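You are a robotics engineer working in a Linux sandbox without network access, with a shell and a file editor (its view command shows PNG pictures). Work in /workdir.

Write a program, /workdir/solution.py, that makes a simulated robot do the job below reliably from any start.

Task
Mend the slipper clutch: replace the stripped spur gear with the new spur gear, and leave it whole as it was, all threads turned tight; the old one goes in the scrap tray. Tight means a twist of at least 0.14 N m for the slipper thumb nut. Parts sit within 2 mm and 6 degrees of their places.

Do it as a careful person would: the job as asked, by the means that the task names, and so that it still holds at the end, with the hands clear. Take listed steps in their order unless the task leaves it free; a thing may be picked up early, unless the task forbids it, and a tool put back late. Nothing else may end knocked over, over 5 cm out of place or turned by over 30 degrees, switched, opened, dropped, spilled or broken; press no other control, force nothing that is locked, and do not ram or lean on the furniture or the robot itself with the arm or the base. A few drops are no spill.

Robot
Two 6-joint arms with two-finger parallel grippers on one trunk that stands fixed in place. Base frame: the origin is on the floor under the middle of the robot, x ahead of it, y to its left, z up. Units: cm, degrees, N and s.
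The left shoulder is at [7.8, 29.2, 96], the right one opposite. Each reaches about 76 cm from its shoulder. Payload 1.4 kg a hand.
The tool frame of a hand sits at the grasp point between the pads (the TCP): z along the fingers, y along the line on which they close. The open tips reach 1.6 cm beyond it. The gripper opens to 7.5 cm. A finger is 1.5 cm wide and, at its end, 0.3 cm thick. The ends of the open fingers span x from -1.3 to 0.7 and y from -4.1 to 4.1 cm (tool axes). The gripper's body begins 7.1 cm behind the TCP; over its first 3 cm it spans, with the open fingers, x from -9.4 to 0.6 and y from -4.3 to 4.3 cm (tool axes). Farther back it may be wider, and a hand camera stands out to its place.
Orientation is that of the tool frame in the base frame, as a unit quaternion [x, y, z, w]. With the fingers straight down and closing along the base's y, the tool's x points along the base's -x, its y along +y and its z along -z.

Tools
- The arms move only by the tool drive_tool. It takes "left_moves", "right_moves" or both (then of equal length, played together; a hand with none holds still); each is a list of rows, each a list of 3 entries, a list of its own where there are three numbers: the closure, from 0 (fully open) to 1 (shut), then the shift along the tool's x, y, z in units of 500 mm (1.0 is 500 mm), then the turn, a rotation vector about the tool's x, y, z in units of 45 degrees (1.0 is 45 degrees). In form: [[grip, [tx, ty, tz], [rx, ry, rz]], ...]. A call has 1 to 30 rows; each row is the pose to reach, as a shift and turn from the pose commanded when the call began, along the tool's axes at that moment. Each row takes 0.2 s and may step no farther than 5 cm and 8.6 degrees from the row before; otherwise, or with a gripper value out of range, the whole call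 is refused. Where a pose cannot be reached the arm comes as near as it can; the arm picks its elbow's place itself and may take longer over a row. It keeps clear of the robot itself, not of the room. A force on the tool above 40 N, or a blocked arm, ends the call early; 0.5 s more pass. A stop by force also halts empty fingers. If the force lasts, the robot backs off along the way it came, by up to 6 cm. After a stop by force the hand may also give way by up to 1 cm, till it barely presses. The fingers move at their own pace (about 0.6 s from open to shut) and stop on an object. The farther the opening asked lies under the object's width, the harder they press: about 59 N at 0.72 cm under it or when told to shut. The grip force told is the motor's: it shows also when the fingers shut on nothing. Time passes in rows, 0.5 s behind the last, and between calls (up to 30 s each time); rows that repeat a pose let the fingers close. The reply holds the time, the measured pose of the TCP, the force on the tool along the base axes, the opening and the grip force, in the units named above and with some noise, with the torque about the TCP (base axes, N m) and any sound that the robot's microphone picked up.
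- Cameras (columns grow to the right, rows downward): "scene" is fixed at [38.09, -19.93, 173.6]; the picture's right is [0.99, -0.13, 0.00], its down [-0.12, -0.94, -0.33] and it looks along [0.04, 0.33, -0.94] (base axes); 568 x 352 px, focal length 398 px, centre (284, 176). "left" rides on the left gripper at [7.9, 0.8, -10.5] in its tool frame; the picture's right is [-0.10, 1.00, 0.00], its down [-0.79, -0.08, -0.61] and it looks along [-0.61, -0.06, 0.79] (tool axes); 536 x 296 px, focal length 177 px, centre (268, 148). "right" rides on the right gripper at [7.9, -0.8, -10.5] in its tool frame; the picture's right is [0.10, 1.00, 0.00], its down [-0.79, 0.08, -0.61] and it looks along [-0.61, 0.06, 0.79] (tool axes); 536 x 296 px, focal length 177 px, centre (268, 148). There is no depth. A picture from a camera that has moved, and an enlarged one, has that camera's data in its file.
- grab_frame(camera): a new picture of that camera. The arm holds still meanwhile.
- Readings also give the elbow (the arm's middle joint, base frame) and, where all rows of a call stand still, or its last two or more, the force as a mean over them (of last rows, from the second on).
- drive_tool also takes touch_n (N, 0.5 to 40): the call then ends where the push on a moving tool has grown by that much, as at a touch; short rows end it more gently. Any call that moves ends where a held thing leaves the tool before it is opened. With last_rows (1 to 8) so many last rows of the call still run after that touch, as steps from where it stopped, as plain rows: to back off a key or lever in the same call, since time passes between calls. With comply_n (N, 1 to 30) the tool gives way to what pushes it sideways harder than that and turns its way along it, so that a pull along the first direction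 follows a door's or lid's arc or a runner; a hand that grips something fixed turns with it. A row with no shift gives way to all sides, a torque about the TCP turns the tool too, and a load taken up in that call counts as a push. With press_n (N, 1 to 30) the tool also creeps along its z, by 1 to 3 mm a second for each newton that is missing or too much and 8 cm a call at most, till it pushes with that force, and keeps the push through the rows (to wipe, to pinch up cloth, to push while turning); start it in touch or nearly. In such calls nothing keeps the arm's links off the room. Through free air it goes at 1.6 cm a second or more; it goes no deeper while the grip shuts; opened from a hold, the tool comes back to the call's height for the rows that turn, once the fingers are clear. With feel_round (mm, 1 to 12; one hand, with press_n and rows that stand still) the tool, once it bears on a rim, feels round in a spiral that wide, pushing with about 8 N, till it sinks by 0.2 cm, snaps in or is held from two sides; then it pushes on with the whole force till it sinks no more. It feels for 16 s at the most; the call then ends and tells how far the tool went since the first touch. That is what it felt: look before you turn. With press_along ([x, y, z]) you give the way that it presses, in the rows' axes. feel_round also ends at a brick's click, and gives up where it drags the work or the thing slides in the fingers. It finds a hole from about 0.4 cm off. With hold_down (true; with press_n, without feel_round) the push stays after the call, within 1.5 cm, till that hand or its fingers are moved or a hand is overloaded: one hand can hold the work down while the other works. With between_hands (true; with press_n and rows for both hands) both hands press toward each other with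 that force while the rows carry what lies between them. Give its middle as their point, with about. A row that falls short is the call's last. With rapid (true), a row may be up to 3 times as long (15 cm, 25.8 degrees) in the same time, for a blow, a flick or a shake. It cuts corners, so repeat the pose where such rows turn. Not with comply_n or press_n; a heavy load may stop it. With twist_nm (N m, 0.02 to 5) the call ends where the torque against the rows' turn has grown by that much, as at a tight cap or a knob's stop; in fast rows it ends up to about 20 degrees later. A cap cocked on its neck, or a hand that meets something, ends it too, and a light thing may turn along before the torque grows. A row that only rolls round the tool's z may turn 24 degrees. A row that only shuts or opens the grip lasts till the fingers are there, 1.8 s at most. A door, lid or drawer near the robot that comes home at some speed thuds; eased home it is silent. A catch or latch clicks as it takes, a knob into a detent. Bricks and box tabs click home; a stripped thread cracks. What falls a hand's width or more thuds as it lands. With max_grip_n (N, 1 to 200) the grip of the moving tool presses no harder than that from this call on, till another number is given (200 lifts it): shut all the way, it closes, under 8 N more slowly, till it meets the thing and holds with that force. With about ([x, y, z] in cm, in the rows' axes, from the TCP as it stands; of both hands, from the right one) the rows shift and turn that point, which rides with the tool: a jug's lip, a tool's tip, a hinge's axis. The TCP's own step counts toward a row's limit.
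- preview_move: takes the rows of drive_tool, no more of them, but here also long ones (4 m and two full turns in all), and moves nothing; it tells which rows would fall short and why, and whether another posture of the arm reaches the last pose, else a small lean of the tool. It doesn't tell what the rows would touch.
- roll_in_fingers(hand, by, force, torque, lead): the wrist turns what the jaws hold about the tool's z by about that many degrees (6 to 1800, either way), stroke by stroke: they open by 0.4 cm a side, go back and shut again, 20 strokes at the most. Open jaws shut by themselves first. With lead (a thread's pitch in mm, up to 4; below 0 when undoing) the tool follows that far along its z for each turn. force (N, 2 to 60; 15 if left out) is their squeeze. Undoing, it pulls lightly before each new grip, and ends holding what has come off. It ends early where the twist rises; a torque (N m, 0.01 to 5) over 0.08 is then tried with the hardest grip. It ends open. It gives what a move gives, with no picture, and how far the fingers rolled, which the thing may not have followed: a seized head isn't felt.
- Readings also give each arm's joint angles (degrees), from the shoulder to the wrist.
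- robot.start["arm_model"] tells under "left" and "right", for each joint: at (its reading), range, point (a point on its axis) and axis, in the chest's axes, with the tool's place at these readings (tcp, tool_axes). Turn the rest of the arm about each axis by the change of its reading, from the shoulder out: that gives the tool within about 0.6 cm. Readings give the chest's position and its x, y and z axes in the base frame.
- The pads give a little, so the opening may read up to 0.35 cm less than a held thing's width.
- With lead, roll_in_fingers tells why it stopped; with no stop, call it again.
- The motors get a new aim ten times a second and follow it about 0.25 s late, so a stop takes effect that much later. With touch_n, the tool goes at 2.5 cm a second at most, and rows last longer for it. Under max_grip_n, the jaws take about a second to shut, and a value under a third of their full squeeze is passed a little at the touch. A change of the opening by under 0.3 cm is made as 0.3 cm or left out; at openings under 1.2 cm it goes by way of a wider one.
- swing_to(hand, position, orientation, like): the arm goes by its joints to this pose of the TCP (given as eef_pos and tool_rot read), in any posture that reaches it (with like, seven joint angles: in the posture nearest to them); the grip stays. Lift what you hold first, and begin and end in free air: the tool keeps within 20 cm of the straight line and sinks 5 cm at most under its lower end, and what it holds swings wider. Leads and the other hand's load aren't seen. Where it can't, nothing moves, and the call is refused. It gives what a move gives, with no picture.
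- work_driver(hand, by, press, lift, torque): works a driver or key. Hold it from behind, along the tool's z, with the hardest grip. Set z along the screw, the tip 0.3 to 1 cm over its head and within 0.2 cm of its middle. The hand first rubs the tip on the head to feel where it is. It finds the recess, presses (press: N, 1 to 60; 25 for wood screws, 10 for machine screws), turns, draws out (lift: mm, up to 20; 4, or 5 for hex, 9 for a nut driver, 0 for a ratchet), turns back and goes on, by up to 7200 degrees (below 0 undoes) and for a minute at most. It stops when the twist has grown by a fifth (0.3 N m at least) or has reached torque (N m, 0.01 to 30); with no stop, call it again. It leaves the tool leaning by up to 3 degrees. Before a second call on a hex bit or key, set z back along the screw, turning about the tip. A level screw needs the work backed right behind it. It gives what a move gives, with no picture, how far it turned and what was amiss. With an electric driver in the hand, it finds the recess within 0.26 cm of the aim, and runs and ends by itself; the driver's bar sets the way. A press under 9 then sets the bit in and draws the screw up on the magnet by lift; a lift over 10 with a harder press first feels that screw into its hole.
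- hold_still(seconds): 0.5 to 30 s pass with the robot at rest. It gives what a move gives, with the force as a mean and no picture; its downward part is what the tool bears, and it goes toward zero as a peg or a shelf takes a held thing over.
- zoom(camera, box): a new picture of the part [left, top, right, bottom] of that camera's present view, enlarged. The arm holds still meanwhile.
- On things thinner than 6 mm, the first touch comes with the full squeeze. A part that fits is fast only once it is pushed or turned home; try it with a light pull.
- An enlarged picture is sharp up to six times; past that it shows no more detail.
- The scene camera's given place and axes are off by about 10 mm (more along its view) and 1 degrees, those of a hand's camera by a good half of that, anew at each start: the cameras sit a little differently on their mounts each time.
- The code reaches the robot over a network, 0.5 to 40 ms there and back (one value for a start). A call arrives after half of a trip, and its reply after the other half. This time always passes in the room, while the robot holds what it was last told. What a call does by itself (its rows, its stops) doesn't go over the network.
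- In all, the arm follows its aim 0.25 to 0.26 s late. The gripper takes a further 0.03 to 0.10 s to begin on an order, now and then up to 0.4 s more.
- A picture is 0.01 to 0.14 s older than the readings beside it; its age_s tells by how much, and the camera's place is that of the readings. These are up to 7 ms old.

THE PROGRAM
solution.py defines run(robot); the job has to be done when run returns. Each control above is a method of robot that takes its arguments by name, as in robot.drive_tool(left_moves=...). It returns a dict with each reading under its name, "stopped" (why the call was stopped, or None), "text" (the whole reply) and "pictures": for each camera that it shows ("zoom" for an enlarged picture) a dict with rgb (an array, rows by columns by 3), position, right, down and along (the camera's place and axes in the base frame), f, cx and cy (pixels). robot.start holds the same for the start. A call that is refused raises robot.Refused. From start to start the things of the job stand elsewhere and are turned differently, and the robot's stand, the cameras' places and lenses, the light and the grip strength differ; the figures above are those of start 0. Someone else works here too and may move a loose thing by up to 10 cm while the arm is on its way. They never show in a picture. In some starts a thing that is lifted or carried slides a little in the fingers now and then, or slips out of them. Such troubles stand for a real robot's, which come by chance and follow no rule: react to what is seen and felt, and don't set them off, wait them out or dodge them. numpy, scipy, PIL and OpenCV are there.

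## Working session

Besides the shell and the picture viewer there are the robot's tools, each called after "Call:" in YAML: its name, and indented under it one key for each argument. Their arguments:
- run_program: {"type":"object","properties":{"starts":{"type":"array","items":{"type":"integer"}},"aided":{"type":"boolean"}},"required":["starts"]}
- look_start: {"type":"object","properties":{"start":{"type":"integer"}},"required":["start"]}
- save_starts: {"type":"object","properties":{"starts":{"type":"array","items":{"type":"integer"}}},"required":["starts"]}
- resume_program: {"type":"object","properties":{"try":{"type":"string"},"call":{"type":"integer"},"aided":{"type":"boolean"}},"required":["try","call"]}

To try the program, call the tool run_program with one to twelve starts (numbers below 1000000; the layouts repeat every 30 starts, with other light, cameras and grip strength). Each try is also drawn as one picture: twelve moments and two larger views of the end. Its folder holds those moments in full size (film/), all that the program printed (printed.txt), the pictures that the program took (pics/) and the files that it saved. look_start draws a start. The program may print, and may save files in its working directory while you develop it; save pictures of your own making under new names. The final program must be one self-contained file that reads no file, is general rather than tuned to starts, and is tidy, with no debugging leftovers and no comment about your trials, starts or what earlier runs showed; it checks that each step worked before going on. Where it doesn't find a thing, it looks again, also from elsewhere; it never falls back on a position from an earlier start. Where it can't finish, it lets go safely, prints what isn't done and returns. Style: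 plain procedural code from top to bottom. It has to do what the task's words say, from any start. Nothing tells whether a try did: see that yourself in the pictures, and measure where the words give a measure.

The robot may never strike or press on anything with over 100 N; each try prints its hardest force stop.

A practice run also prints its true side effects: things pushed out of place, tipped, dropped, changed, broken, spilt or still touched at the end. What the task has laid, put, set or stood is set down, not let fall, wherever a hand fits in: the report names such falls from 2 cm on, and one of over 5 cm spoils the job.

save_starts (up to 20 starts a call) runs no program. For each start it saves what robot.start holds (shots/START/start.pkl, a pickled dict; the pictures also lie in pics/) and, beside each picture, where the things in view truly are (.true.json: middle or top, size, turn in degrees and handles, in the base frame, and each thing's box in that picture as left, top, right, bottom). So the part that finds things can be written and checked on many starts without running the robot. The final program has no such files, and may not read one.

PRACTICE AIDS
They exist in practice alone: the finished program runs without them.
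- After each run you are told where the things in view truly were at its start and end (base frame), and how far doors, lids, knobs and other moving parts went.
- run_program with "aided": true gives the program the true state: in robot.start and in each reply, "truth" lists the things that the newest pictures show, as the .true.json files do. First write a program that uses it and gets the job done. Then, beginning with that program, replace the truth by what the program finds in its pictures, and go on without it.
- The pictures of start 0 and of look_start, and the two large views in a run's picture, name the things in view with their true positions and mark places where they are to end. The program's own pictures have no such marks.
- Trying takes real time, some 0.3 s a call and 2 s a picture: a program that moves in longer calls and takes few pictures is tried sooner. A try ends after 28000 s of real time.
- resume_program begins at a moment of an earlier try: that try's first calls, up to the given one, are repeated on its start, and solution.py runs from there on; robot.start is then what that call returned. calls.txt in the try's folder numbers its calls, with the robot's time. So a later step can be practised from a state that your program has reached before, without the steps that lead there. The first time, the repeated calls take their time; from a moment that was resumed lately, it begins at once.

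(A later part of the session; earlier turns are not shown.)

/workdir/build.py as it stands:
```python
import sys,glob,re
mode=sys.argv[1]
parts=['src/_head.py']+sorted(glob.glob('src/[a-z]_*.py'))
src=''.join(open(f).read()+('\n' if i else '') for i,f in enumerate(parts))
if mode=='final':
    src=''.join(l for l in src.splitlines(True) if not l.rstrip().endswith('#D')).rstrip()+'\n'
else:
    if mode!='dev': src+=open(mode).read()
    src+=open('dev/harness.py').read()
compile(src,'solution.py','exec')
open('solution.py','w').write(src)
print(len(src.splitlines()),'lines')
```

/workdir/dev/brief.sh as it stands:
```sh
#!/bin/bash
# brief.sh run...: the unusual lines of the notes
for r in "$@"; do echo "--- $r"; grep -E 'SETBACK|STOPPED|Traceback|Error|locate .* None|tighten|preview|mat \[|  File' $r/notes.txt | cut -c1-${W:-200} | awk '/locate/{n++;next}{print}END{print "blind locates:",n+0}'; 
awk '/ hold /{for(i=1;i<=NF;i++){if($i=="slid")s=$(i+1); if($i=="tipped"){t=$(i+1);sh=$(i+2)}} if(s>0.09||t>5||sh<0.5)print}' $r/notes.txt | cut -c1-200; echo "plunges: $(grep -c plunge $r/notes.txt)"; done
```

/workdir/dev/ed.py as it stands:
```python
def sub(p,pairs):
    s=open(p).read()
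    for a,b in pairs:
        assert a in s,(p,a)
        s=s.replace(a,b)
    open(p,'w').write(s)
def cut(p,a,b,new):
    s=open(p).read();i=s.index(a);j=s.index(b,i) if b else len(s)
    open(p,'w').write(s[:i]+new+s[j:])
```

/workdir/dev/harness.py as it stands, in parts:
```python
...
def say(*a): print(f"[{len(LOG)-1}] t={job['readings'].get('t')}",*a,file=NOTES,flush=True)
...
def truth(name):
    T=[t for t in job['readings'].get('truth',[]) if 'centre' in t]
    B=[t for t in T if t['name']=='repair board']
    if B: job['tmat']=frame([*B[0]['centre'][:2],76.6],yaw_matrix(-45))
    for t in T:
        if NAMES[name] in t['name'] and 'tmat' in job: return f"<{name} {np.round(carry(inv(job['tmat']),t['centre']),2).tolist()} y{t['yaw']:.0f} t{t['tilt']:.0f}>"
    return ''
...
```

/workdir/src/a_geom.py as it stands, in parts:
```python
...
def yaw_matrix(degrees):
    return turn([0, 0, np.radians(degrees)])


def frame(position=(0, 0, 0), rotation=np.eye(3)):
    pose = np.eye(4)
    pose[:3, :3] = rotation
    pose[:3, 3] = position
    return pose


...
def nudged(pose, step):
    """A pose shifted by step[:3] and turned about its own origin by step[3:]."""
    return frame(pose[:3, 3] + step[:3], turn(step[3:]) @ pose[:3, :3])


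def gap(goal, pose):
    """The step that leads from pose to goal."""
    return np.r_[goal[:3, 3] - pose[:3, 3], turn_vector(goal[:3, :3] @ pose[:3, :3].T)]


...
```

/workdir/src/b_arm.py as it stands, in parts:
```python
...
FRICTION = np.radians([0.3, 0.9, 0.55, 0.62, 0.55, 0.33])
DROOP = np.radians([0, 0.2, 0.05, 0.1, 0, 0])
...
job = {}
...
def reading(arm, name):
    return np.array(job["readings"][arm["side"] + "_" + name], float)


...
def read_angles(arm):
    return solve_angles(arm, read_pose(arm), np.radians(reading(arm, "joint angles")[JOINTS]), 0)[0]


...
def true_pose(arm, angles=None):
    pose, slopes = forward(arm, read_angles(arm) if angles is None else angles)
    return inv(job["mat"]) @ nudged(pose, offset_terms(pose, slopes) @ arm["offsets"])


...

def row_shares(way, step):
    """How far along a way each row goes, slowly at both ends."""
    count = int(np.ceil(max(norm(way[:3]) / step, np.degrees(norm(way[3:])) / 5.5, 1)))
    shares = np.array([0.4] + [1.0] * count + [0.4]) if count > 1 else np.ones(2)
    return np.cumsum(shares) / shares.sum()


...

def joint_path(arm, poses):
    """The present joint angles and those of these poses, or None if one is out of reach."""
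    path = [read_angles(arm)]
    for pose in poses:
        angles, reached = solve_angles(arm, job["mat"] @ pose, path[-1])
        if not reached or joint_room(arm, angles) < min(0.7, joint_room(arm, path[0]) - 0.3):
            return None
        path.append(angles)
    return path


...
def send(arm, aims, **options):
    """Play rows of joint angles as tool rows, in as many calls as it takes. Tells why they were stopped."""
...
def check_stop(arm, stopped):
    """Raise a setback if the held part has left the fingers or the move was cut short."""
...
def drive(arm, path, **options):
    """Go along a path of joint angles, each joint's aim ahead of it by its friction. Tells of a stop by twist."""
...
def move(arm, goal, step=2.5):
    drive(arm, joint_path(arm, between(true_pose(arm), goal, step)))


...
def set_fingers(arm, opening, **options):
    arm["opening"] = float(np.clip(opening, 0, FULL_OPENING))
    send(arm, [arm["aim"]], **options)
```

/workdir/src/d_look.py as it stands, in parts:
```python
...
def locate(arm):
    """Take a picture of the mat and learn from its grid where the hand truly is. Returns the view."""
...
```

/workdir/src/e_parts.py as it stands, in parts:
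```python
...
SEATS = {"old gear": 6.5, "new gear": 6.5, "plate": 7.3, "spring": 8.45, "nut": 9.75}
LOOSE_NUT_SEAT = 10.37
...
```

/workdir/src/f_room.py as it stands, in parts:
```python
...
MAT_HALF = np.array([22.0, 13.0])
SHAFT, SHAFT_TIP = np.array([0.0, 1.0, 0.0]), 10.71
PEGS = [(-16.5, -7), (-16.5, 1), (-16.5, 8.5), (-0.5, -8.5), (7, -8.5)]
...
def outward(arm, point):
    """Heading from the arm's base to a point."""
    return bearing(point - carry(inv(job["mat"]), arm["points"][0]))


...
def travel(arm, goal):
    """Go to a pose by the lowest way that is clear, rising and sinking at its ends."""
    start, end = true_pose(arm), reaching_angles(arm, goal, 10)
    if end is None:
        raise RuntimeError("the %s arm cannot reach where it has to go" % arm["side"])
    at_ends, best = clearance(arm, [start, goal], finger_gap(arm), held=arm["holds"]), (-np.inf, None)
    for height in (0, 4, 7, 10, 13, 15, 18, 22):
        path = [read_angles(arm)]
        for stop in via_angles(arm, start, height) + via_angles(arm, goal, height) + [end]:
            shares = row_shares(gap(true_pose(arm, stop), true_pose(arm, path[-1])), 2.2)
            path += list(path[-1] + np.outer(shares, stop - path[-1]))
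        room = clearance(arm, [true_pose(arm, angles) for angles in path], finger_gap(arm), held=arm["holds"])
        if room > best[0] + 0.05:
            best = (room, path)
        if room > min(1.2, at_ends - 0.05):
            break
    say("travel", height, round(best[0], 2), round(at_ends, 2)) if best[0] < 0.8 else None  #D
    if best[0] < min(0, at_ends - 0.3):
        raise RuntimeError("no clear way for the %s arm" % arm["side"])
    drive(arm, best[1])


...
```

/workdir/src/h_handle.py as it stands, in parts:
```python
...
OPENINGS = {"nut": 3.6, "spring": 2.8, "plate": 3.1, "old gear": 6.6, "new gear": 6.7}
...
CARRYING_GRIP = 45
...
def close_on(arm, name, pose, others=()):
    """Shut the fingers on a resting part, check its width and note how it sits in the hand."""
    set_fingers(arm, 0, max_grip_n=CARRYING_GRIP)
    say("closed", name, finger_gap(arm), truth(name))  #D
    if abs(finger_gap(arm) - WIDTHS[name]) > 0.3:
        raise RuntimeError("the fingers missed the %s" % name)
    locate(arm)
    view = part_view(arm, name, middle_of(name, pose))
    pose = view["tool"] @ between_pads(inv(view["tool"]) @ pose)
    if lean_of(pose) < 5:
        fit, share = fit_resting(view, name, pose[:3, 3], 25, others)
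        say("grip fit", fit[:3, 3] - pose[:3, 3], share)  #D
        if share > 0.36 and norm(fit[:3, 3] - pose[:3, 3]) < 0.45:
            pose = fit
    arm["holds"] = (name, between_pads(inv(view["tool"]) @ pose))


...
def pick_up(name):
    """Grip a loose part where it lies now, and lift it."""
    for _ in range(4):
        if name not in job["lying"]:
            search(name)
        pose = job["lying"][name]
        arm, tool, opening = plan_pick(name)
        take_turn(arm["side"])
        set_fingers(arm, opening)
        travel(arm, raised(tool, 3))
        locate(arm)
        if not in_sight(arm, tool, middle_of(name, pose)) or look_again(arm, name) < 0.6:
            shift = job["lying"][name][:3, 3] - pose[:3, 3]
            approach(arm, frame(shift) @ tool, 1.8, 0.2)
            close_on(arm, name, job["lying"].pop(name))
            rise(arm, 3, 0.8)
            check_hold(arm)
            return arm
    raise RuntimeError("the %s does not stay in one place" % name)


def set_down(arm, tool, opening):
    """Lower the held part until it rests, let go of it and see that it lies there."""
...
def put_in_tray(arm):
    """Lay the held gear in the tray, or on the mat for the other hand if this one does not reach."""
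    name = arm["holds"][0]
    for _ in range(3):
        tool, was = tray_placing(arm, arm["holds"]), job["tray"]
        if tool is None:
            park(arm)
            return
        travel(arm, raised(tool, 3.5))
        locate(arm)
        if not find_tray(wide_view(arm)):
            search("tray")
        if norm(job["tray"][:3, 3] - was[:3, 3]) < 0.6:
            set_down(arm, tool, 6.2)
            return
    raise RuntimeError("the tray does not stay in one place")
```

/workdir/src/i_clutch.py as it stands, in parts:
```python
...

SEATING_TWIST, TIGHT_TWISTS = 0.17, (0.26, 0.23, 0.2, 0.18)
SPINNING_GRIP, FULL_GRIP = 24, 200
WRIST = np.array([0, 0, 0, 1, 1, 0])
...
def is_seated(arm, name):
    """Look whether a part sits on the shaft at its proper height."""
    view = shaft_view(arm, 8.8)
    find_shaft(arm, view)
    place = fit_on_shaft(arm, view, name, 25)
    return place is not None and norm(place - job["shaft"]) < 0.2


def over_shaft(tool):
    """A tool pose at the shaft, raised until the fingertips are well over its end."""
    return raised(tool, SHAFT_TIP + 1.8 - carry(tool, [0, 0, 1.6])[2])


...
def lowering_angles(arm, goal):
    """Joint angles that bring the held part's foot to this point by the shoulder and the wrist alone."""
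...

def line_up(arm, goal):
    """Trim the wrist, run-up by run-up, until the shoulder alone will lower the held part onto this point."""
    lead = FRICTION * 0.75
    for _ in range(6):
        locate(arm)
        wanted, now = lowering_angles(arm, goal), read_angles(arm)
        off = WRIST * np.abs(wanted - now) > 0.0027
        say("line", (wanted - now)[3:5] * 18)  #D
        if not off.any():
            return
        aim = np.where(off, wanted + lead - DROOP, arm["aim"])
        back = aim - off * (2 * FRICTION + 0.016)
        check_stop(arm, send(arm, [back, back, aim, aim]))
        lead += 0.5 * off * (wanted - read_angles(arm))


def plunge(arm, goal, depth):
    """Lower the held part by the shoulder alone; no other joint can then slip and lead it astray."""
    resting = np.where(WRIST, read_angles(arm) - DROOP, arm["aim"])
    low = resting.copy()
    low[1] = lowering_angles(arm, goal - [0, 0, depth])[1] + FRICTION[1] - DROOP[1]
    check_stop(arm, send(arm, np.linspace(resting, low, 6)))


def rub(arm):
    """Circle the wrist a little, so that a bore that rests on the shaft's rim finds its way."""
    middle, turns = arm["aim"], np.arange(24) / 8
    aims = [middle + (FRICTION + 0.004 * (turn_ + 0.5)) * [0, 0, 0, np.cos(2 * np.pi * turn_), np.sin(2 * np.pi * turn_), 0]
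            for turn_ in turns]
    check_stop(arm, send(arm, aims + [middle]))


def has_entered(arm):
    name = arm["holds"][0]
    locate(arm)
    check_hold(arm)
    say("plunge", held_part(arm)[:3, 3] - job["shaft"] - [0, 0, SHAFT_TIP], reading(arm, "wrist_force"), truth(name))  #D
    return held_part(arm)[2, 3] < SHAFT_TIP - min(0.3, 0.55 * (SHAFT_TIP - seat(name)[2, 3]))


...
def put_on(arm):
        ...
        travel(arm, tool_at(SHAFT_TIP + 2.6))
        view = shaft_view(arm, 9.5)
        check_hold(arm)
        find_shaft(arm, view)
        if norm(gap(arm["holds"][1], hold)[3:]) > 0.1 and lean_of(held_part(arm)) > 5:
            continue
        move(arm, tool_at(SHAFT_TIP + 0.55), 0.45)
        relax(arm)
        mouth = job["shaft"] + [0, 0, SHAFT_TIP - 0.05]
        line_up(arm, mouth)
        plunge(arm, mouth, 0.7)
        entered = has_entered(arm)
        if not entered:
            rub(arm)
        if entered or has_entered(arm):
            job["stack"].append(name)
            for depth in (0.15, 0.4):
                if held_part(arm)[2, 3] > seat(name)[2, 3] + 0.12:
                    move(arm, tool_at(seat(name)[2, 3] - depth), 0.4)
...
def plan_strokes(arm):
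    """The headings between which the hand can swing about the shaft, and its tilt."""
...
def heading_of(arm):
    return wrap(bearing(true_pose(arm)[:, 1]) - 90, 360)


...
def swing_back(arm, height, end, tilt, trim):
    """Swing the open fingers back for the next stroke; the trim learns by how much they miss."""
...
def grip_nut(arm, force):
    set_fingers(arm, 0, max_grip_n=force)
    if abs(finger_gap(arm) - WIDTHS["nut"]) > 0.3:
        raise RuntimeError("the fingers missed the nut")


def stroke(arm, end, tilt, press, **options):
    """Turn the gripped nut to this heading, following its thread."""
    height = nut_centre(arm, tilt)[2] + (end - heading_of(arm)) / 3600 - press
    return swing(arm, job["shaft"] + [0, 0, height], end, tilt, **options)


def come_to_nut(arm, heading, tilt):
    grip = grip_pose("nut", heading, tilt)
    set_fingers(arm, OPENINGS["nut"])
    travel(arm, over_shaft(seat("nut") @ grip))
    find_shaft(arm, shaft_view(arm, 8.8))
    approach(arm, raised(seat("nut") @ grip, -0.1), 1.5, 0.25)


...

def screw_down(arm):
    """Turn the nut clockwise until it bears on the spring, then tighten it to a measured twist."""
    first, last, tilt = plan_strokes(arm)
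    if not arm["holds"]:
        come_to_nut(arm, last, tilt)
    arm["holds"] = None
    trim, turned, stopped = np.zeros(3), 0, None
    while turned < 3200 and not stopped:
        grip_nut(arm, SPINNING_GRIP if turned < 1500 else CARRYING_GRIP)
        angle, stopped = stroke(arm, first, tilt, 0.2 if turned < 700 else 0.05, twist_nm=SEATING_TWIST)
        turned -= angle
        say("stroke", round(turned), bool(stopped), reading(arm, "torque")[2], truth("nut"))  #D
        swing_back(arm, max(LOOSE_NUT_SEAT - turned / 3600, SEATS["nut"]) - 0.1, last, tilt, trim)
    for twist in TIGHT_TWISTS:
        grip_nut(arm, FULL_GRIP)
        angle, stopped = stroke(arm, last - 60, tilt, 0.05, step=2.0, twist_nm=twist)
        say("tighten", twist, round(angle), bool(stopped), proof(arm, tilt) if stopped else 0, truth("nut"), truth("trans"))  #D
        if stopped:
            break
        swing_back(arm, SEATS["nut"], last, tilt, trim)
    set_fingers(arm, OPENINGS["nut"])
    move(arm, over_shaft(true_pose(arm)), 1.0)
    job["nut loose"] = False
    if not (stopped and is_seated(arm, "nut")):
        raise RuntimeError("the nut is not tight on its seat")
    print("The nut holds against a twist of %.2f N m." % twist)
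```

```bash
cd /workdir && cat > /tmp/e.py <<'EOF'
exec(open('/workdir/dev/ed.py').read())
cut('src/b_arm.py','def row_shares','def joint_path','''def row_shares(way, step, least=1):
    """How far along a way each row goes, slowly at both ends."""
    count = int(np.ceil(max(norm(way[:3]) / step, np.degrees(norm(way[3:])) / 5.5, least, 1)))
    shares = np.array([0.4] + [1.0] * count + [0.4]) if count > 1 else np.ones(2)
    return np.cumsum(shares) / shares.sum()


def between(start, goal, step):
    """Poses on the straight way from start (left out) to goal."""
    way = gap(goal, start)
    return [nudged(start, way * share) for share in row_shares(way, step)]


''')
sub('src/f_room.py',[('shares = row_shares(gap(true_pose(arm, stop), true_pose(arm, path[-1])), 2.2)',
 'shares = row_shares(gap(true_pose(arm, stop), true_pose(arm, path[-1])), 2.2,\n                                np.degrees(np.abs(stop - path[-1])[:4].max()) / 3.5)'),
 ('    drive(arm, best[1])','    drive(arm, best[1] + [end] * SETTLING_ROWS)'),
 ('SHAFT, SHAFT_TIP = ','SETTLING_ROWS = 3\nSHAFT, SHAFT_TIP = ')])
cut('src/h_handle.py','        if norm(job["tray"][:3, 3] - was[:3, 3]) < 0.6:','    raise RuntimeError("the tray does not','''        shift = job["tray"][:3, 3] - was[:3, 3]
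        if norm(shift) < 1:
            set_down(arm, frame(shift) @ tool, 6.2)
            return
''')
cut('src/i_clutch.py','def line_up','def plunge','''def line_up(arm, goal):
    """Trim the wrist, run-up by run-up, until the shoulder alone will lower the held part onto this point."""
    lead, seen = FRICTION.copy(), False
    for _ in range(20):
        wanted = lowering_angles(arm, goal)
        off = WRIST * np.abs(wanted - read_angles(arm)) > 0.0032
        say("line", (wanted - read_angles(arm))[3:5] * 18, seen)  #D
        if off.any():
            aim = np.where(off, wanted + lead - DROOP, arm["aim"])
            back = aim - off * (2 * FRICTION + 0.016)
            check_stop(arm, send(arm, [back, back, aim, aim]))
            lead += 0.3 * off * (wanted - read_angles(arm))
        elif seen:
            return True
        else:
            locate(arm)
        seen = not off.any()
    return False


''')
cut('src/i_clutch.py','def rub','def has_entered','''def rub(arm, goal):
    """Circle the wrist a little, so that a bore that rests on the shaft's rim finds its way."""
    middle, turns = np.where(WRIST, lowering_angles(arm, goal) - DROOP, arm["aim"]), np.arange(24) / 8
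    aims = [middle + (FRICTION + 0.004 * (turn_ + 0.5)) * [0, 0, 0, np.cos(2 * np.pi * turn_), np.sin(2 * np.pi * turn_), 0]
            for turn_ in turns]
    check_stop(arm, send(arm, aims + [middle]))


''')
sub('src/i_clutch.py',[('''    for _ in range(4):
        upright, hold''','''    for _ in range(6):
        upright, hold'''),
('''        mouth = job["shaft"] + [0, 0, SHAFT_TIP - 0.05]
        line_up(arm, mouth)
        plunge''','''        locate(arm)
        mouth = job["shaft"] + yaw_matrix(outward(arm, job["shaft"])) @ [-0.02, 0, SHAFT_TIP - 0.05]
        if not line_up(arm, mouth):
            continue
        plunge'''),('            rub(arm)\n','            rub(arm, mouth)\n'),
('SEATING_TWIST, TIGHT_TWISTS = 0.17, (0.26, 0.23, 0.2, 0.18)','SEATING_TWIST, LEAST_TWIST, AIMED_TWIST = 0.17, 0.2, 0.26')])
cut('src/i_clutch.py','def screw_down',None,'''def tighten(arm, end, tilt, idle):
    """Turn the gripped nut on in small steps while its twist grows. Returns the highest twist that was felt."""
    twists, highest = [0.0], 0.0
    while highest < AIMED_TWIST and np.mean(twists[-2:]) > highest - 0.1 and heading_of(arm) > end + 4 and len(twists) < 50:
        stroke(arm, heading_of(arm) - 4, tilt, 0.05)
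        twists.append(reading(arm, "torque")[2] - idle)
        highest = max(highest, np.mean(twists[-2:]))
    say("tighten", round(idle, 2), np.array(twists), truth("nut"), truth("trans"))  #D
    return highest


def screw_down(arm):
    """Turn the nut clockwise until it bears on the spring, then tighten it to a measured twist."""
    first, last, tilt = plan_strokes(arm)
    if not arm["holds"]:
        come_to_nut(arm, last, tilt)
    arm["holds"] = None
    trim, turned, idles, bears, twist = np.zeros(3), 0, [0.06], False, 0
    for _ in range(int(3600 / (last - first))):
        if bears:
            grip_nut(arm, FULL_GRIP)
            twist = tighten(arm, first, tilt, np.median(idles))
            bears = twist > LEAST_TWIST / 2
            if twist > LEAST_TWIST:
                break
        else:
            grip_nut(arm, SPINNING_GRIP if turned < 1500 else CARRYING_GRIP)
            angle, stopped = stroke(arm, first, tilt, 0.2 if turned < 700 else 0.05, twist_nm=SEATING_TWIST)
            say("stroke", round(turned - angle), bool(stopped), reading(arm, "torque")[2], truth("nut"))  #D
            turned, bears = turned - angle, stopped or turned > 2600
            idles += [] if stopped else [reading(arm, "torque")[2]]
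        swing_back(arm, max(LOOSE_NUT_SEAT - turned / 3600, SEATS["nut"]) - 0.1, last, tilt, trim)
    set_fingers(arm, OPENINGS["nut"])
    move(arm, over_shaft(true_pose(arm)), 1.0)
    job["nut loose"] = False
    if not (twist > LEAST_TWIST and is_seated(arm, "nut")):
        raise RuntimeError("the nut is not tight on its seat")
    print("The nut holds against a twist of %.2f N m." % twist)
''')
EOF
python3 /tmp/e.py; python3 build.py dev
```

```text
1863 lines
```

Call:
run_program:
  starts: [0,1,2,5,6,7,9,11,12,14,15,16]
  aided: true

```text
start 0: the program ran to its end; ended at 735 s after 400 calls; force stops 0; side effects: none; picture: runs/027_start0/film.png
truly, at the start (base frame, cm): new spur gear middle [44.3, -4.8, 77.0], turned -91.0 degrees; outer slipper plate middle [45.0, 13.2, 84.5], turned -45.0 degrees; slipper thumb nut middle [45.0, 13.2, 86.9], turned -45.0 degrees; stripped spur gear middle [45.0, 13.2, 83.5], turned -45.0 degrees; scrap tray top [57.1, 4.0, 77.0], turned -45.0 degrees; transmission middle [43.3, 14.9, 81.9], turned -45.0 degrees; repair board middle [44.3, 12.5, 76.2], turned -45.0 degrees; scrap tray middle [57.1, 4.0, 77.8], turned -45.0 degrees; slipper leaflet middle [65.8, 34.5, 88.3], turned -56.0 degrees
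truly, at the end (base frame, cm): new spur gear middle [45.1, 13.2, 83.5], turned -73.0 degrees; outer slipper plate middle [45.1, 13.2, 84.5], turned -44.0 degrees; slipper spring middle [45.1, 13.2, 85.7], turned -52.0 degrees; slipper thumb nut middle [45.1, 13.2, 86.9], turned -27.0 degrees; stripped spur gear middle [57.1, 4.0, 77.4], turned -25.0 degrees; scrap tray top [57.1, 4.0, 77.0], turned -45.0 degrees; transmission middle [43.4, 14.9, 81.9], turned -45.0 degrees; repair board middle [44.3, 12.5, 76.2], turned -45.0 degrees
The nut holds against a twist of 0.29 N m.

start 1: the program ran to its end; ended at 740 s after 423 calls; force stops 0; side effects: none; picture: runs/027_start1/film.png
truly, at the start (base frame, cm): inner slipper plate middle [48.6, 9.7, 82.7], turned -45.0 degrees; new spur gear middle [52.2, -5.0, 77.0], turned 128.0 degrees; outer slipper plate middle [48.6, 9.7, 84.5], turned -45.0 degrees; slipper spring middle [48.6, 9.7, 85.7], turned -45.0 degrees; slipper thumb nut middle [48.6, 9.7, 86.9], turned -45.0 degrees; stripped spur gear middle [48.6, 9.7, 83.5], turned -45.0 degrees; scrap tray top [60.6, 0.5, 77.0], turned -45.0 degrees; transmission middle [46.9, 11.4, 81.9], turned -45.0 degrees; repair board middle [47.9, 9.0, 76.2], turned -45.0 degrees; scrap tray middle [60.6, 0.5, 77.8], turned -45.0 degrees; slipper leaflet middle [68.5, 27.7, 88.3], turned -54.0 degrees
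truly, at the end (base frame, cm): inner slipper plate middle [48.6, 9.7, 82.7], turned -44.0 degrees; new spur gear middle [48.5, 9.7, 83.5], turned 96.0 degrees; outer slipper plate middle [48.5, 9.7, 84.5], turned -47.0 degrees; slipper spring middle [48.5, 9.7, 85.7], turned -44.0 degrees; slipper thumb nut middle [48.5, 9.7, 86.9], turned -33.0 degrees; stripped spur gear middle [60.5, 0.2, 77.4], turned -25.0 degrees; scrap tray top [60.6, 0.5, 77.0], turned -45.0 degrees; transmission middle [46.8, 11.4, 81.9], turned -45.0 degrees; repair board middle [47.9, 9.0, 76.2], turned -45.0 degrees
The nut holds against a twist of 0.28 N m.

start 2: the program ran to its end; ended at 744 s after 411 calls; force stops 0; side effects: none; picture: runs/027_start2/film.png
truly, at the start (base frame, cm): new spur gear middle [47.9, 12.0, 77.0], turned 145.0 degrees; outer slipper plate middle [52.1, 20.3, 84.5], turned -45.0 degrees; slipper thumb nut middle [52.1, 20.3, 86.9], turned -45.0 degrees; stripped spur gear middle [52.1, 20.3, 83.5], turned -45.0 degrees; scrap tray top [64.1, 11.1, 77.0], turned -45.0 degrees; transmission middle [50.4, 22.0, 81.9], turned -45.0 degrees; repair board middle [51.4, 19.6, 76.2], turned -45.0 degrees; slipper leaflet middle [71.4, 44.2, 88.3], turned -40.0 degrees
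truly, at the end (base frame, cm): new spur gear middle [52.1, 20.3, 83.5], turned 161.0 degrees; outer slipper plate middle [52.1, 20.3, 84.5], turned -49.0 degrees; slipper spring middle [52.1, 20.3, 85.7], turned -43.0 degrees; slipper thumb nut middle [52.1, 20.3, 86.9], turned -16.0 degrees; stripped spur gear middle [63.6, 11.0, 77.4], turned -41.0 degrees; scrap tray top [64.2, 11.1, 77.0], turned -45.0 degrees; transmission middle [50.4, 22.0, 81.9], turned -45.0 degrees; repair board middle [51.4, 19.6, 76.2], turned -45.0 degrees
The nut holds against a twist of 0.27 N m.

start 5: the program ran to its end; ended at 753 s after 415 calls; force stops 0; side effects: none; picture: runs/027_start5/film.png
truly, at the start (base frame, cm): new spur gear middle [46.8, 1.7, 77.0], turned 116.0 degrees; outer slipper plate middle [52.1, 13.2, 84.5], turned -45.0 degrees; slipper thumb nut middle [52.1, 13.2, 86.9], turned -45.0 degrees; stripped spur gear middle [52.1, 13.2, 83.5], turned -45.0 degrees; scrap tray top [64.1, 4.0, 77.0], turned -45.0 degrees; transmission middle [50.4, 14.9, 81.9], turned -45.0 degrees; repair board middle [51.4, 12.5, 76.2], turned -45.0 degrees
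truly, at the end (base frame, cm): new spur gear middle [52.1, 13.2, 83.5], turned 123.0 degrees; outer slipper plate middle [52.1, 13.2, 84.5], turned -49.0 degrees; slipper spring middle [52.1, 13.2, 85.7], turned -32.0 degrees; slipper thumb nut middle [52.1, 13.3, 86.9], turned -31.0 degrees; stripped spur gear middle [63.4, 4.1, 77.4], turned -29.0 degrees; scrap tray top [64.1, 4.0, 77.0], turned -45.0 degrees; transmission middle [50.3, 15.0, 81.9], turned -45.0 degrees; repair board middle [51.4, 12.5, 76.2], turned -45.0 degrees
The nut holds against a twist of 0.30 N m.

start 6: the program ran to its end; ended at 641 s after 449 calls; force stops 0; side effects: none; picture: runs/027_start6/film.png
truly, at the start (base frame, cm): new spur gear middle [39.4, -6.9, 77.0], turned -72.0 degrees; outer slipper plate middle [45.0, 6.2, 84.5], turned -45.0 degrees; slipper thumb nut middle [45.0, 6.2, 86.9], turned -45.0 degrees; stripped spur gear middle [45.0, 6.2, 83.5], turned -45.0 degrees; scrap tray top [57.1, -3.0, 77.0], turned -45.0 degrees; transmission middle [43.3, 7.9, 81.9], turned -45.0 degrees; repair board middle [44.3, 5.4, 76.2], turned -45.0 degrees; scrap tray middle [57.1, -3.0, 77.8], turned -45.0 degrees
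truly, at the end (base frame, cm): new spur gear middle [45.1, 6.1, 83.5], turned -72.0 degrees; outer slipper plate middle [45.1, 6.1, 84.5], turned -42.0 degrees; slipper spring middle [45.1, 6.1, 86.4], turned -52.0 degrees; slipper thumb nut middle [47.9, 14.5, 77.1], turned 47.0 degrees; stripped spur gear middle [56.9, -2.9, 77.4], turned -75.0 degrees; scrap tray top [57.1, -3.0, 77.0], turned -45.0 degrees; transmission middle [43.3, 7.8, 81.9], turned -45.0 degrees; repair board middle [44.3, 5.4, 76.2], turned -45.0 degrees
Setback: the spring is not on its seat
Setback: the spring is not where it was
Setback: the spring is not where it was
Setback: the spring is not where it was
Setback: the spring is not where it was
Not done: put the spring back; screw the thumb nut tight

start 7: the program ran to its end; ended at 764 s after 420 calls; force stops 0; side effects: none; picture: runs/027_start7/film.png
truly, at the start (base frame, cm): inner slipper plate middle [52.1, 20.3, 82.7], turned -45.0 degrees; new spur gear middle [41.9, 14.2, 77.0], turned 113.0 degrees; outer slipper plate middle [52.1, 20.3, 84.5], turned -45.0 degrees; slipper thumb nut middle [52.1, 20.3, 86.9], turned -45.0 degrees; stripped spur gear middle [52.1, 20.3, 83.5], turned -45.0 degrees; scrap tray top [64.1, 11.1, 77.0], turned -45.0 degrees; transmission middle [50.4, 22.0, 81.9], turned -45.0 degrees; repair board middle [51.4, 19.6, 76.2], turned -45.0 degrees
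truly, at the end (base frame, cm): inner slipper plate middle [52.1, 20.3, 82.7], turned -49.0 degrees; new spur gear middle [52.1, 20.3, 83.5], turned 116.0 degrees; outer slipper plate middle [52.1, 20.3, 84.5], turned -53.0 degrees; slipper spring middle [52.1, 20.2, 85.7], turned -54.0 degrees; slipper thumb nut middle [52.1, 20.3, 86.9], turned -17.0 degrees; stripped spur gear middle [62.7, 11.5, 77.4], turned -40.0 degrees; scrap tray top [63.8, 11.4, 77.0], turned -43.0 degrees; transmission middle [50.4, 22.0, 81.9], turned -45.0 degrees; repair board middle [51.4, 19.6, 76.2], turned -45.0 degrees
Setback: the left arm cannot reach where it has to go
The nut holds against a twist of 0.26 N m.

start 9: the program ran to its end; ended at 704 s after 398 calls; force stops 0; side effects: none; picture: runs/027_start9/film.png
truly, at the start (base frame, cm): new spur gear middle [42.1, 0.1, 77.0], turned -108.0 degrees; outer slipper plate middle [41.5, 16.8, 84.5], turned -45.0 degrees; slipper thumb nut middle [41.5, 16.8, 86.9], turned -45.0 degrees; stripped spur gear middle [41.5, 16.8, 83.5], turned -45.0 degrees; scrap tray top [53.5, 7.6, 77.0], turned -45.0 degrees; transmission middle [39.8, 18.5, 81.9], turned -45.0 degrees; repair board middle [40.8, 16.1, 76.2], turned -45.0 degrees; slipper leaflet middle [60.6, 38.4, 88.3], turned -39.0 degrees; scrap tray middle [53.5, 7.6, 77.8], turned -45.0 degrees
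truly, at the end (base frame, cm): new spur gear middle [41.6, 16.7, 83.5], turned -85.0 degrees; outer slipper plate middle [41.5, 16.7, 84.5], turned -52.0 degrees; slipper spring middle [41.5, 16.7, 85.7], turned -65.0 degrees; slipper thumb nut middle [41.5, 16.7, 86.9], turned -40.0 degrees; stripped spur gear middle [53.8, 7.2, 77.4], turned -35.0 degrees; scrap tray top [53.5, 7.5, 77.0], turned -45.0 degrees; transmission middle [39.8, 18.5, 81.9], turned -45.0 degrees; repair board middle [40.8, 16.0, 76.2], turned -45.0 degrees; slipper leaflet middle [60.6, 38.4, 88.3], turned -39.0 degrees; scrap tray middle [53.5, 7.5, 77.8], turned -45.0 degrees
The nut holds against a twist of 0.28 N m.

start 11: the program ran to its end; ended at 764 s after 434 calls; force stops 0; side effects: none; picture: runs/027_start11/film.png
truly, at the start (base frame, cm): new spur gear middle [42.6, -2.9, 77.0], turned 66.0 degrees; outer slipper plate middle [45.0, 13.2, 84.5], turned -45.0 degrees; slipper thumb nut middle [45.0, 13.2, 86.9], turned -45.0 degrees; stripped spur gear middle [45.0, 13.2, 83.5], turned -45.0 degrees; scrap tray top [57.1, 4.0, 77.0], turned -45.0 degrees; transmission middle [43.3, 14.9, 81.9], turned -45.0 degrees; repair board middle [44.3, 12.5, 76.2], turned -45.0 degrees; slipper leaflet middle [62.1, 39.3, 88.3], turned -62.0 degrees; scrap tray middle [57.1, 4.0, 77.8], turned -45.0 degrees
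truly, at the end (base frame, cm): new spur gear middle [45.1, 13.2, 83.5], turned 79.0 degrees; outer slipper plate middle [45.1, 13.2, 84.5], turned -93.0 degrees; slipper spring middle [45.1, 13.2, 85.7], turned -46.0 degrees; slipper thumb nut middle [45.1, 13.2, 86.9], turned -31.0 degrees; stripped spur gear middle [57.3, 3.7, 77.4], turned -35.0 degrees; scrap tray top [57.1, 4.0, 77.0], turned -45.0 degrees; transmission middle [43.4, 14.9, 81.9], turned -45.0 degrees; repair board middle [44.3, 12.5, 76.2], turned -45.0 degrees; slipper leaflet middle [62.1, 39.3, 88.3], turned -62.0 degrees
Setback: the plate is not where it was
The nut holds against a twist of 0.31 N m.

start 12: the program ran to its end; ended at 729 s after 404 calls; force stops 0; side effects: none; picture: runs/027_start12/film.png
truly, at the start (base frame, cm): new spur gear middle [47.7, -6.3, 77.0], turned 21.0 degrees; outer slipper plate middle [45.0, 13.2, 84.5], turned -45.0 degrees; slipper thumb nut middle [45.0, 13.2, 86.9], turned -45.0 degrees; stripped spur gear middle [45.0, 13.2, 83.5], turned -45.0 degrees; scrap tray top [57.1, 4.0, 77.0], turned -45.0 degrees; transmission middle [43.3, 14.9, 81.9], turned -45.0 degrees; repair board middle [44.3, 12.5, 76.2], turned -45.0 degrees; scrap tray middle [57.1, 4.0, 77.8], turned -45.0 degrees; slipper leaflet middle [65.5, 36.3, 88.3], turned -55.0 degrees
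truly, at the end (base frame, cm): new spur gear middle [45.1, 13.2, 83.5], turned 29.0 degrees; outer slipper plate middle [45.1, 13.2, 84.5], turned -46.0 degrees; slipper spring middle [45.1, 13.2, 85.7], turned -71.0 degrees; slipper thumb nut middle [45.1, 13.2, 86.9], turned -30.0 degrees; stripped spur gear middle [56.5, 4.5, 77.4], turned -85.0 degrees; scrap tray top [57.1, 4.0, 77.0], turned -45.0 degrees; transmission middle [43.4, 14.9, 81.9], turned -45.0 degrees; repair board middle [44.3, 12.5, 76.2], turned -45.0 degrees
Setback: the spring is not where it was
The nut holds against a twist of 0.27 N m.

start 14: the program ran to its end; ended at 364 s after 219 calls; force stops 0; side effects: slipper spur is still touched; picture: runs/027_start14/film.png
truly, at the start (base frame, cm): new spur gear middle [37.2, -13.2, 76.9], turned 80.0 degrees; outer slipper plate middle [41.5, 2.6, 84.5], turned -45.0 degrees; slipper thumb nut middle [41.5, 2.6, 86.9], turned -45.0 degrees; stripped spur gear middle [41.5, 2.6, 83.5], turned -45.0 degrees; scrap tray top [53.5, -6.6, 77.0], turned -45.0 degrees; transmission middle [39.8, 4.3, 81.9], turned -45.0 degrees; repair board middle [40.8, 1.9, 76.2], turned -45.0 degrees; scrap tray middle [53.5, -6.6, 77.8], turned -45.0 degrees; slipper leaflet middle [62.6, 27.8, 88.3], turned -36.0 degrees
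truly, at the end (base frame, cm): inner slipper plate middle [41.5, 2.6, 82.7], turned -44.0 degrees; new spur gear middle [37.2, -13.3, 81.7], turned 75.0 degrees; outer slipper plate middle [46.1, 9.1, 77.2], turned -33.0 degrees; slipper thumb nut middle [31.6, 0.5, 77.1], turned 24.0 degrees; stripped spur gear middle [53.5, -6.4, 77.4], turned -75.0 degrees; scrap tray top [53.5, -6.6, 77.0], turned -45.0 degrees; repair board middle [40.8, 1.9, 76.2], turned -45.0 degrees; transmission middle [39.8, 4.3, 81.9], turned -45.0 degrees; scrap tray middle [53.5, -6.6, 77.8], turned -45.0 degrees
Setback: the left arm was stopped: left hand out of reach, approached as far as the arm can
Setback: the left arm was stopped: left hand out of reach, approached as far as the arm can
Setback: the left arm was stopped: left hand out of reach, approached as far as the arm can
Setback: the left arm was stopped: left hand out of reach, approached as far as the arm can
Setback: the left arm was stopped: left hand out of reach, approached as far as the arm can
Not done: put on the new gear; put the outer plate back; put the spring back; screw the thumb nut tight
Setback: the left arm was stopped: left hand out of reach, approached as far as the arm can
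Setback: the left arm was stopped: left hand out of reach, approached as far as the arm can
Setback: the left arm was stopped: left hand out of reach, approached as far as the arm can
Setback: the left arm was stopped: left hand out of reach, approached as far as the arm can
Setback: the left arm was stopped: left hand out of reach, approached as far as the arm can

start 15: the program ran to its end; ended at 755 s after 414 calls; force stops 0; side effects: none; picture: runs/027_start15/film.png
truly, at the start (base frame, cm): new spur gear middle [36.8, 2.7, 77.0], turned 69.0 degrees; outer slipper plate middle [45.0, 6.2, 84.5], turned -45.0 degrees; slipper thumb nut middle [45.0, 6.2, 86.9], turned -45.0 degrees; stripped spur gear middle [45.0, 6.2, 83.5], turned -45.0 degrees; scrap tray top [57.1, -3.0, 77.0], turned -45.0 degrees; transmission middle [43.3, 7.9, 81.9], turned -45.0 degrees; repair board middle [44.3, 5.4, 76.2], turned -45.0 degrees; scrap tray middle [57.1, -3.0, 77.8], turned -45.0 degrees
truly, at the end (base frame, cm): new spur gear middle [45.1, 6.2, 83.5], turned 116.0 degrees; outer slipper plate middle [45.1, 6.2, 84.5], turned -44.0 degrees; slipper spring middle [45.1, 6.1, 85.7], turned -53.0 degrees; slipper thumb nut middle [45.1, 6.1, 86.9], turned -8.0 degrees; stripped spur gear middle [57.2, -3.2, 77.4], turned -75.0 degrees; scrap tray top [57.1, -3.1, 77.0], turned -45.0 degrees; transmission middle [43.4, 7.9, 81.9], turned -45.0 degrees; repair board middle [44.3, 5.4, 76.2], turned -45.0 degrees
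The nut holds against a twist of 0.28 N m.

start 16: the program ran to its end; ended at 696 s after 392 calls; force stops 0; side effects: none; picture: runs/027_start16/film.png
truly, at the start (base frame, cm): new spur gear middle [46.7, 16.6, 77.0], turned 33.0 degrees; outer slipper plate middle [41.5, 9.7, 84.5], turned -45.0 degrees; slipper thumb nut middle [41.5, 9.7, 86.9], turned -45.0 degrees; stripped spur gear middle [41.5, 9.7, 83.5], turned -45.0 degrees; scrap tray top [53.5, 0.5, 77.0], turned -45.0 degrees; transmission middle [39.8, 11.4, 81.9], turned -45.0 degrees; repair board middle [40.8, 9.0, 76.2], turned -45.0 degrees; slipper leaflet middle [61.6, 29.0, 88.3], turned -52.0 degrees; scrap tray middle [53.5, 0.5, 77.8], turned -45.0 degrees
truly, at the end (base frame, cm): new spur gear middle [41.5, 9.7, 83.5], turned 26.0 degrees; outer slipper plate middle [41.5, 9.7, 84.5], turned -46.0 degrees; slipper spring middle [41.5, 9.7, 85.7], turned -45.0 degrees; slipper thumb nut middle [41.5, 9.7, 86.9], turned -35.0 degrees; stripped spur gear middle [52.5, 1.0, 77.4], turned -35.0 degrees; scrap tray top [53.5, 0.5, 77.0], turned -45.0 degrees; transmission middle [39.8, 11.4, 81.9], turned -45.0 degrees; repair board middle [40.8, 9.0, 76.2], turned -45.0 degrees; slipper leaflet middle [61.6, 29.0, 88.3], turned -52.0 degrees
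The nut holds against a twist of 0.27 N m.
```

```bash
cd /workdir; W=170 dev/brief.sh runs/027_start{6,14,7,11,12} | cut -c1-190; grep -n -A70 'put the spring back' runs/027_start6/notes.txt | cut -c1-200
```

```text
--- runs/027_start6
[8] t=7.1 mat [40.966  5.863 76.6  ] -42.09793353098495 0.5520833333333333
[307] t=463.2 SETBACK the spring is not on its seat <spring [0.07, 1.06, 9.8] y-52 t0>
[342] t=503.0 SETBACK the spring is not where it was <spring [0.07, 1.06, 9.8] y-52 t0>
[377] t=545.2 SETBACK the spring is not where it was <spring [0.07, 1.06, 9.8] y-52 t0>
[412] t=588.4 SETBACK the spring is not where it was <spring [0.07, 1.06, 9.8] y-52 t0>
[447] t=631.5 SETBACK the spring is not where it was <spring [0.07, 1.06, 9.8] y-52 t0>
blind locates: 0
plunges: 4
--- runs/027_start14
[8] t=6.6 mat [42.565  2.362 76.6  ] -43.73234594889099 0.6158854166666667
[201] t=355.7 STOPPED left hand out of reach, approached as far as the arm can
[201] t=355.7 SETBACK the left arm was stopped: left hand out of reach, approached as far as the arm can <new gear [8.2, -13.29, 5.0] y75 t36>
[203] t=356.5 STOPPED left hand out of reach, approached as far as the arm can
[203] t=356.5 SETBACK the left arm was stopped: left hand out of reach, approached as far as the arm can <new gear [8.2, -13.29, 5.0] y75 t36>
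[205] t=357.3 STOPPED left hand out of reach, approached as far as the arm can
[205] t=357.3 SETBACK the left arm was stopped: left hand out of reach, approached as far as the arm can <new gear [8.2, -13.29, 5.0] y75 t36>
[207] t=358.1 STOPPED left hand out of reach, approached as far as the arm can
[207] t=358.1 SETBACK the left arm was stopped: left hand out of reach, approached as far as the arm can <new gear [8.2, -13.29, 5.0] y75 t36>
[209] t=359.0 STOPPED left hand out of reach, approached as far as the arm can
[209] t=359.0 SETBACK the left arm was stopped: left hand out of reach, approached as far as the arm can <new gear [8.2, -13.29, 5.0] y75 t36>
[211] t=360.0 STOPPED left hand out of reach, approached as far as the arm can
[211] t=360.0 SETBACK the left arm was stopped: left hand out of reach, approached as far as the arm can <tray [14.99, 2.97, 1.2] y-45 t0>
[213] t=361.1 STOPPED left hand out of reach, approached as far as the arm can
[213] t=361.1 SETBACK the left arm was stopped: left hand out of reach, approached as far as the arm can <tray [14.99, 2.97, 1.2] y-45 t0>
[215] t=362.1 STOPPED left hand out of reach, approached as far as the arm can
[215] t=362.1 SETBACK the left arm was stopped: left hand out of reach, approached as far as the arm can <tray [14.99, 2.97, 1.2] y-45 t0>
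[217] t=363.2 STOPPED left hand out of reach, approached as far as the arm can
[217] t=363.2 SETBACK the left arm was stopped: left hand out of reach, approached as far as the arm can <tray [14.99, 2.97, 1.2] y-45 t0>
[219] t=364.2 STOPPED left hand out of reach, approached as far as the arm can
[219] t=364.2 SETBACK the left arm was stopped: left hand out of reach, approached as far as the arm can <tray [14.99, 2.97, 1.2] y-45 t0>
blind locates: 0
[199] t=354.0 hold new gear [0.236 0.    2.067] slid 0.155 tipped 1.7 0.9 [  8.086 -12.845   2.577] <new gear [8.13, -13.36, 2.9] y75 t36>
plunges: 0
--- runs/027_start7
[8] t=8.2 mat [52.449 21.937 76.6  ] -42.440518222721266 0.3706597222222222
[184] t=344.4 SETBACK the left arm cannot reach where it has to go <old gear [13.51, 2.05, 4.4] y-42 t1>
[414] t=754.1 tighten 0.08 [0.   0.11 0.14 0.2  0.32] <nut [-0.0, 0.99, 10.3] y-17 t0> <trans [-2.4, 0.99, 5.3] y-45 t0>
blind locates: 1
plunges: 5
--- runs/027_start11
[8] t=7.1 mat [46.486 13.494 76.6  ] -43.164592377144075 0.5039062500000001
[242] t=402.1 SETBACK the plate is not where it was <plate [3.68, 5.66, 0.6] y-29 t0>
[429] t=756.9 tighten 0.07 [0.   0.18 0.21 0.16 0.25 0.21 0.22 0.41] <nut [0.07, 1.06, 10.3] y-31 t0> <trans [-2.33, 1.06, 5.3] y-45 t0>
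blind locates: 0
plunges: 4
--- runs/027_start12
[8] t=7.7 mat [46.407 10.746 76.6  ] -47.73245264382552 0.5729166666666667
[258] t=415.0 SETBACK the spring is not where it was 
[399] t=721.4 tighten 0.07 [0.   0.13 0.17 0.18 0.27 0.27] <nut [0.07, 1.06, 10.3] y-30 t0> <trans [-2.33, 1.06, 5.3] y-45 t0>
blind locates: 0
plunges: 4
147:[270] t=424.4 ===== put the spring back
148-[274] t=430.4 locate left [-0.04   0.161  0.173 -0.01   0.022  0.225]
149-[275] t=430.4 loose spring [-5.445 -7.525  0.   ] 0.0 0.63 <spring [-5.44, -7.42, 0.6] y-57 t0>
150-[277] t=434.5 approach 0 [ 0.048  0.229 -0.066]
151-[280] t=438.5 approach 1 [-0.086 -0.067  0.001]
152-[281] t=440.0 closed spring 1.04 <spring [-5.37, -7.35, 0.7] y-59 t2>
153-[282] t=440.0 locate left [-0.043  0.077 -0.028 -0.014  0.069 -0.012]
154-[283] t=440.0 grip fit [0.087 0.004 0.   ] 0.6187050359712231
155-[285] t=442.1 hold spring [0.082 0.    2.059] slid 0.009 tipped 2.2 0.71 [-5.515 -7.382  2.986] <spring [-5.52, -7.35, 3.6] y-59 t2>
156-[288] t=446.9 locate left [ 0.13  -0.241  0.001 -0.034 -0.18  -0.325]
157-[290] t=446.9 hold spring [0.082 0.    2.059] slid 0.006 tipped 3.0 0.69 [ 0.022  0.72  13.345] <spring [-0.07, 0.78, 14.1] y-52 t1>
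158-[290] t=446.9 on shaft plate [0.042 0.991 7.3  ] 0.65 <plate [0.07, 1.06, 7.9] y-42 t0>
159-[293] t=450.0 locate left [-0.034  0.034 -0.052  0.071  0.005  0.172]
160-[293] t=450.0 line [ 0.026 -0.076] False
161-[294] t=451.4 line [ 0.11  -0.043] False
162-[295] t=452.7 line [ 0.125 -0.039] False
163-[296] t=454.0 line [-0.024 -0.034] False
164-[297] t=454.0 locate left [ 0.005  0.021 -0.01  -0.152  0.058  0.04 ]
165-[297] t=454.0 line [-0.021 -0.05 ] True
166-[299] t=455.8 locate left [ 0.009 -0.037  0.072  0.148 -0.082 -0.133]
167-[300] t=455.8 hold spring [0.082 0.    2.059] slid 0.018 tipped 2.2 0.63 [ 0.106  1.03  10.395] <spring [0.07, 1.06, 11.1] y-52 t1>
168-[300] t=455.8 plunge [ 0.065  0.039 -0.315] [-2.5  2.   0.9] <spring [0.07, 1.06, 11.1] y-52 t1>
169-[303] t=460.6 seated spring [0.216 0.971 9.192] <spring [0.07, 1.06, 9.9] y-52 t1> <trans [-2.4, 0.99, 5.3] y-45 t0>
170-[306] t=463.2 locate left [-0.003 -0.093 -0.141 -0.081  0.1   -0.016]
171-[307] t=463.2 on shaft plate [0.047 0.994 7.3  ] 0.59 <plate [0.07, 1.06, 7.9] y-42 t0>
172-[307] t=463.2 on shaft spring [0.796 1.045 8.45 ] 0.44 <spring [0.07, 1.06, 9.8] y-52 t0>
173-[307] t=463.2 SETBACK the spring is not on its seat <spring [0.07, 1.06, 9.8] y-52 t0>
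174-[311] t=467.3 locate left [ 0.051  0.241 -0.    -0.119 -0.162  0.225]
175-[312] t=467.3 tray [15.623  2.928  2.828] 0.51 0.99 0.63 <tray [14.99, 3.11, 1.2] y-45 t0>
176-[312] t=467.3 tray [14.568  2.891 -0.173] 0.66 0.89 0.61 <tray [14.99, 3.11, 1.2] y-45 t0>
177-[315] t=471.0 locate left [ 0.094 -0.205  0.049  0.142 -0.051 -0.233]
178-[316] t=471.0 tray [14.503  2.729  1.224] 0.94 0.87 0.63 <tray [14.99, 3.11, 1.2] y-45 t0>
179-[316] t=471.0 tray [14.362  2.758  0.086] 0.95 0.84 0.62 <tray [14.99, 3.11, 1.2] y-45 t0>
180-[319] t=474.9 locate left [-0.153  0.287  0.057 -0.059 -0.07   0.261]
181-[320] t=474.9 tray [15.5    2.831  2.13 ] 0.53 1.0 0.65 <tray [14.99, 3.11, 1.2] y-45 t0>
182-[320] t=474.9 tray [14.545  2.815 -0.234] 0.74 0.91 0.64 <tray [14.99, 3.11, 1.2] y-45 t0>
183-[323] t=479.1 locate left [ 0.045  0.004 -0.053  0.219 -0.064  0.077]
184-[324] t=479.1 tray [14.41   2.801 -0.857] 0.74 0.92 0.65 <tray [14.99, 3.11, 1.2] y-45 t0>
185-[324] t=479.1 tray [14.352  2.764 -0.199] 0.87 0.91 0.65 <tray [14.99, 3.11, 1.2] y-45 t0>
186-[327] t=485.2 locate left [ 0.002  0.093  0.027 -0.067  0.173  0.125]
187-[328] t=485.2 tray [14.932  2.982  0.181] 0.47 0.98 0.7 <tray [14.99, 3.11, 1.2] y-45 t0>
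188-[328] t=485.2 tray [14.67   2.721 -0.094] 0.54 0.94 0.7 <tray [14.99, 3.11, 1.2] y-45 t0>
189-[331] t=490.3 locate left [ 0.051 -0.195 -0.015 -0.12   0.086 -0.424]
190-[332] t=490.3 tray [14.716  3.053 -0.016] 0.77 0.92 0.68 <tray [14.99, 3.11, 1.2] y-45 t0>
191-[332] t=490.3 tray [14.578  2.749 -0.182] 0.65 0.9 0.69 <tray [14.99, 3.11, 1.2] y-45 t0>
192-[335] t=495.2 locate left [ 0.007  0.347  0.125  0.111 -0.014  0.23 ]
193-[336] t=495.2 tray [14.616  2.766  0.943] 0.82 0.91 0.57 <tray [14.99, 3.11, 1.2] y-45 t0>
194-[336] t=495.2 tray [14.563  2.756  0.182] 0.82 0.89 0.57 <tray [14.99, 3.11, 1.2] y-45 t0>
195-[337] t=495.2 loose spring [ 9.733 12.363  0.   ] 0.0 0.45 <spring [0.07, 1.06, 9.8] y-52 t0>
196-[341] t=503.0 locate left [ 0.087 -0.36   0.006 -0.101  0.191 -0.106]
197-[342] t=503.0 loose spring [11.56  12.777 -1.6  ] 0.0 0.1 <spring [0.07, 1.06, 9.8] y-52 t0>
198-[342] t=503.0 SETBACK the spring is not where it was <spring [0.07, 1.06, 9.8] y-52 t0>
199-[344] t=505.4 travel 0 0.56 0.56
200-[346] t=509.3 locate left [-0.023  0.159 -0.148  0.094 -0.097  0.263]
201-[347] t=509.3 tray [15.571  2.932  3.736] 0.51 1.0 0.62 <tray [14.99, 3.11, 1.2] y-45 t0>
202-[347] t=509.3 tray [14.561  2.854  0.249] 0.7 0.9 0.6 <tray [14.99, 3.11, 1.2] y-45 t0>
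203-[350] t=513.0 locate left [ 0.143 -0.168  0.112 -0.062 -0.271 -0.283]
204-[351] t=513.0 tray [14.509  2.723  1.084] 0.86 0.83 0.59 <tray [14.99, 3.11, 1.2] y-45 t0>
205-[351] t=513.0 tray [14.3    2.736  0.088] 0.94 0.8 0.59 <tray [14.99, 3.11, 1.2] y-45 t0>
206-[354] t=516.9 locate left [-0.118  0.199 -0.012  0.096  0.034  0.263]
207-[355] t=516.9 tray [15.538  2.816  1.896] 0.55 0.99 0.65 <tray [14.99, 3.11, 1.2] y-45 t0>
208-[355] t=516.9 tray [14.568  2.8    0.055] 0.77 0.9 0.64 <tray [14.99, 3.11, 1.2] y-45 t0>
209-[358] t=521.0 locate left [ 0.05  -0.013 -0.     0.061  0.044 -0.021]
210-[359] t=521.0 tray [14.522  2.796 -0.27 ] 0.71 0.93 0.66 <tray [14.99, 3.11, 1.2] y-45 t0>
211-[359] t=521.0 tray [14.45   2.762  0.937] 0.84 0.93 0.67 <tray [14.99, 3.11, 1.2] y-45 t0>
212-[362] t=527.1 locate left [-0.036  0.153 -0.041 -0.055  0.209  0.086]
213-[363] t=527.1 tray [14.941  3.038  0.241] 0.59 0.98 0.7 <tray [14.99, 3.11, 1.2] y-45 t0>
214-[363] t=527.1 tray [14.68   2.76   0.598] 0.57 0.93 0.7 <tray [14.99, 3.11, 1.2] y-45 t0>
215-[366] t=532.0 locate left [ 0.039 -0.207 -0.002 -0.049  0.054 -0.377]
216-[367] t=532.0 tray [14.726  3.052 -0.047] 0.76 0.92 0.68 <tray [14.99, 3.11, 1.2] y-45 t0>
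217-[367] t=532.0 tray [14.613  3.056  0.225] 0.79 0.9 0.68 <tray [14.99, 3.11, 1.2] y-45 t0>
```

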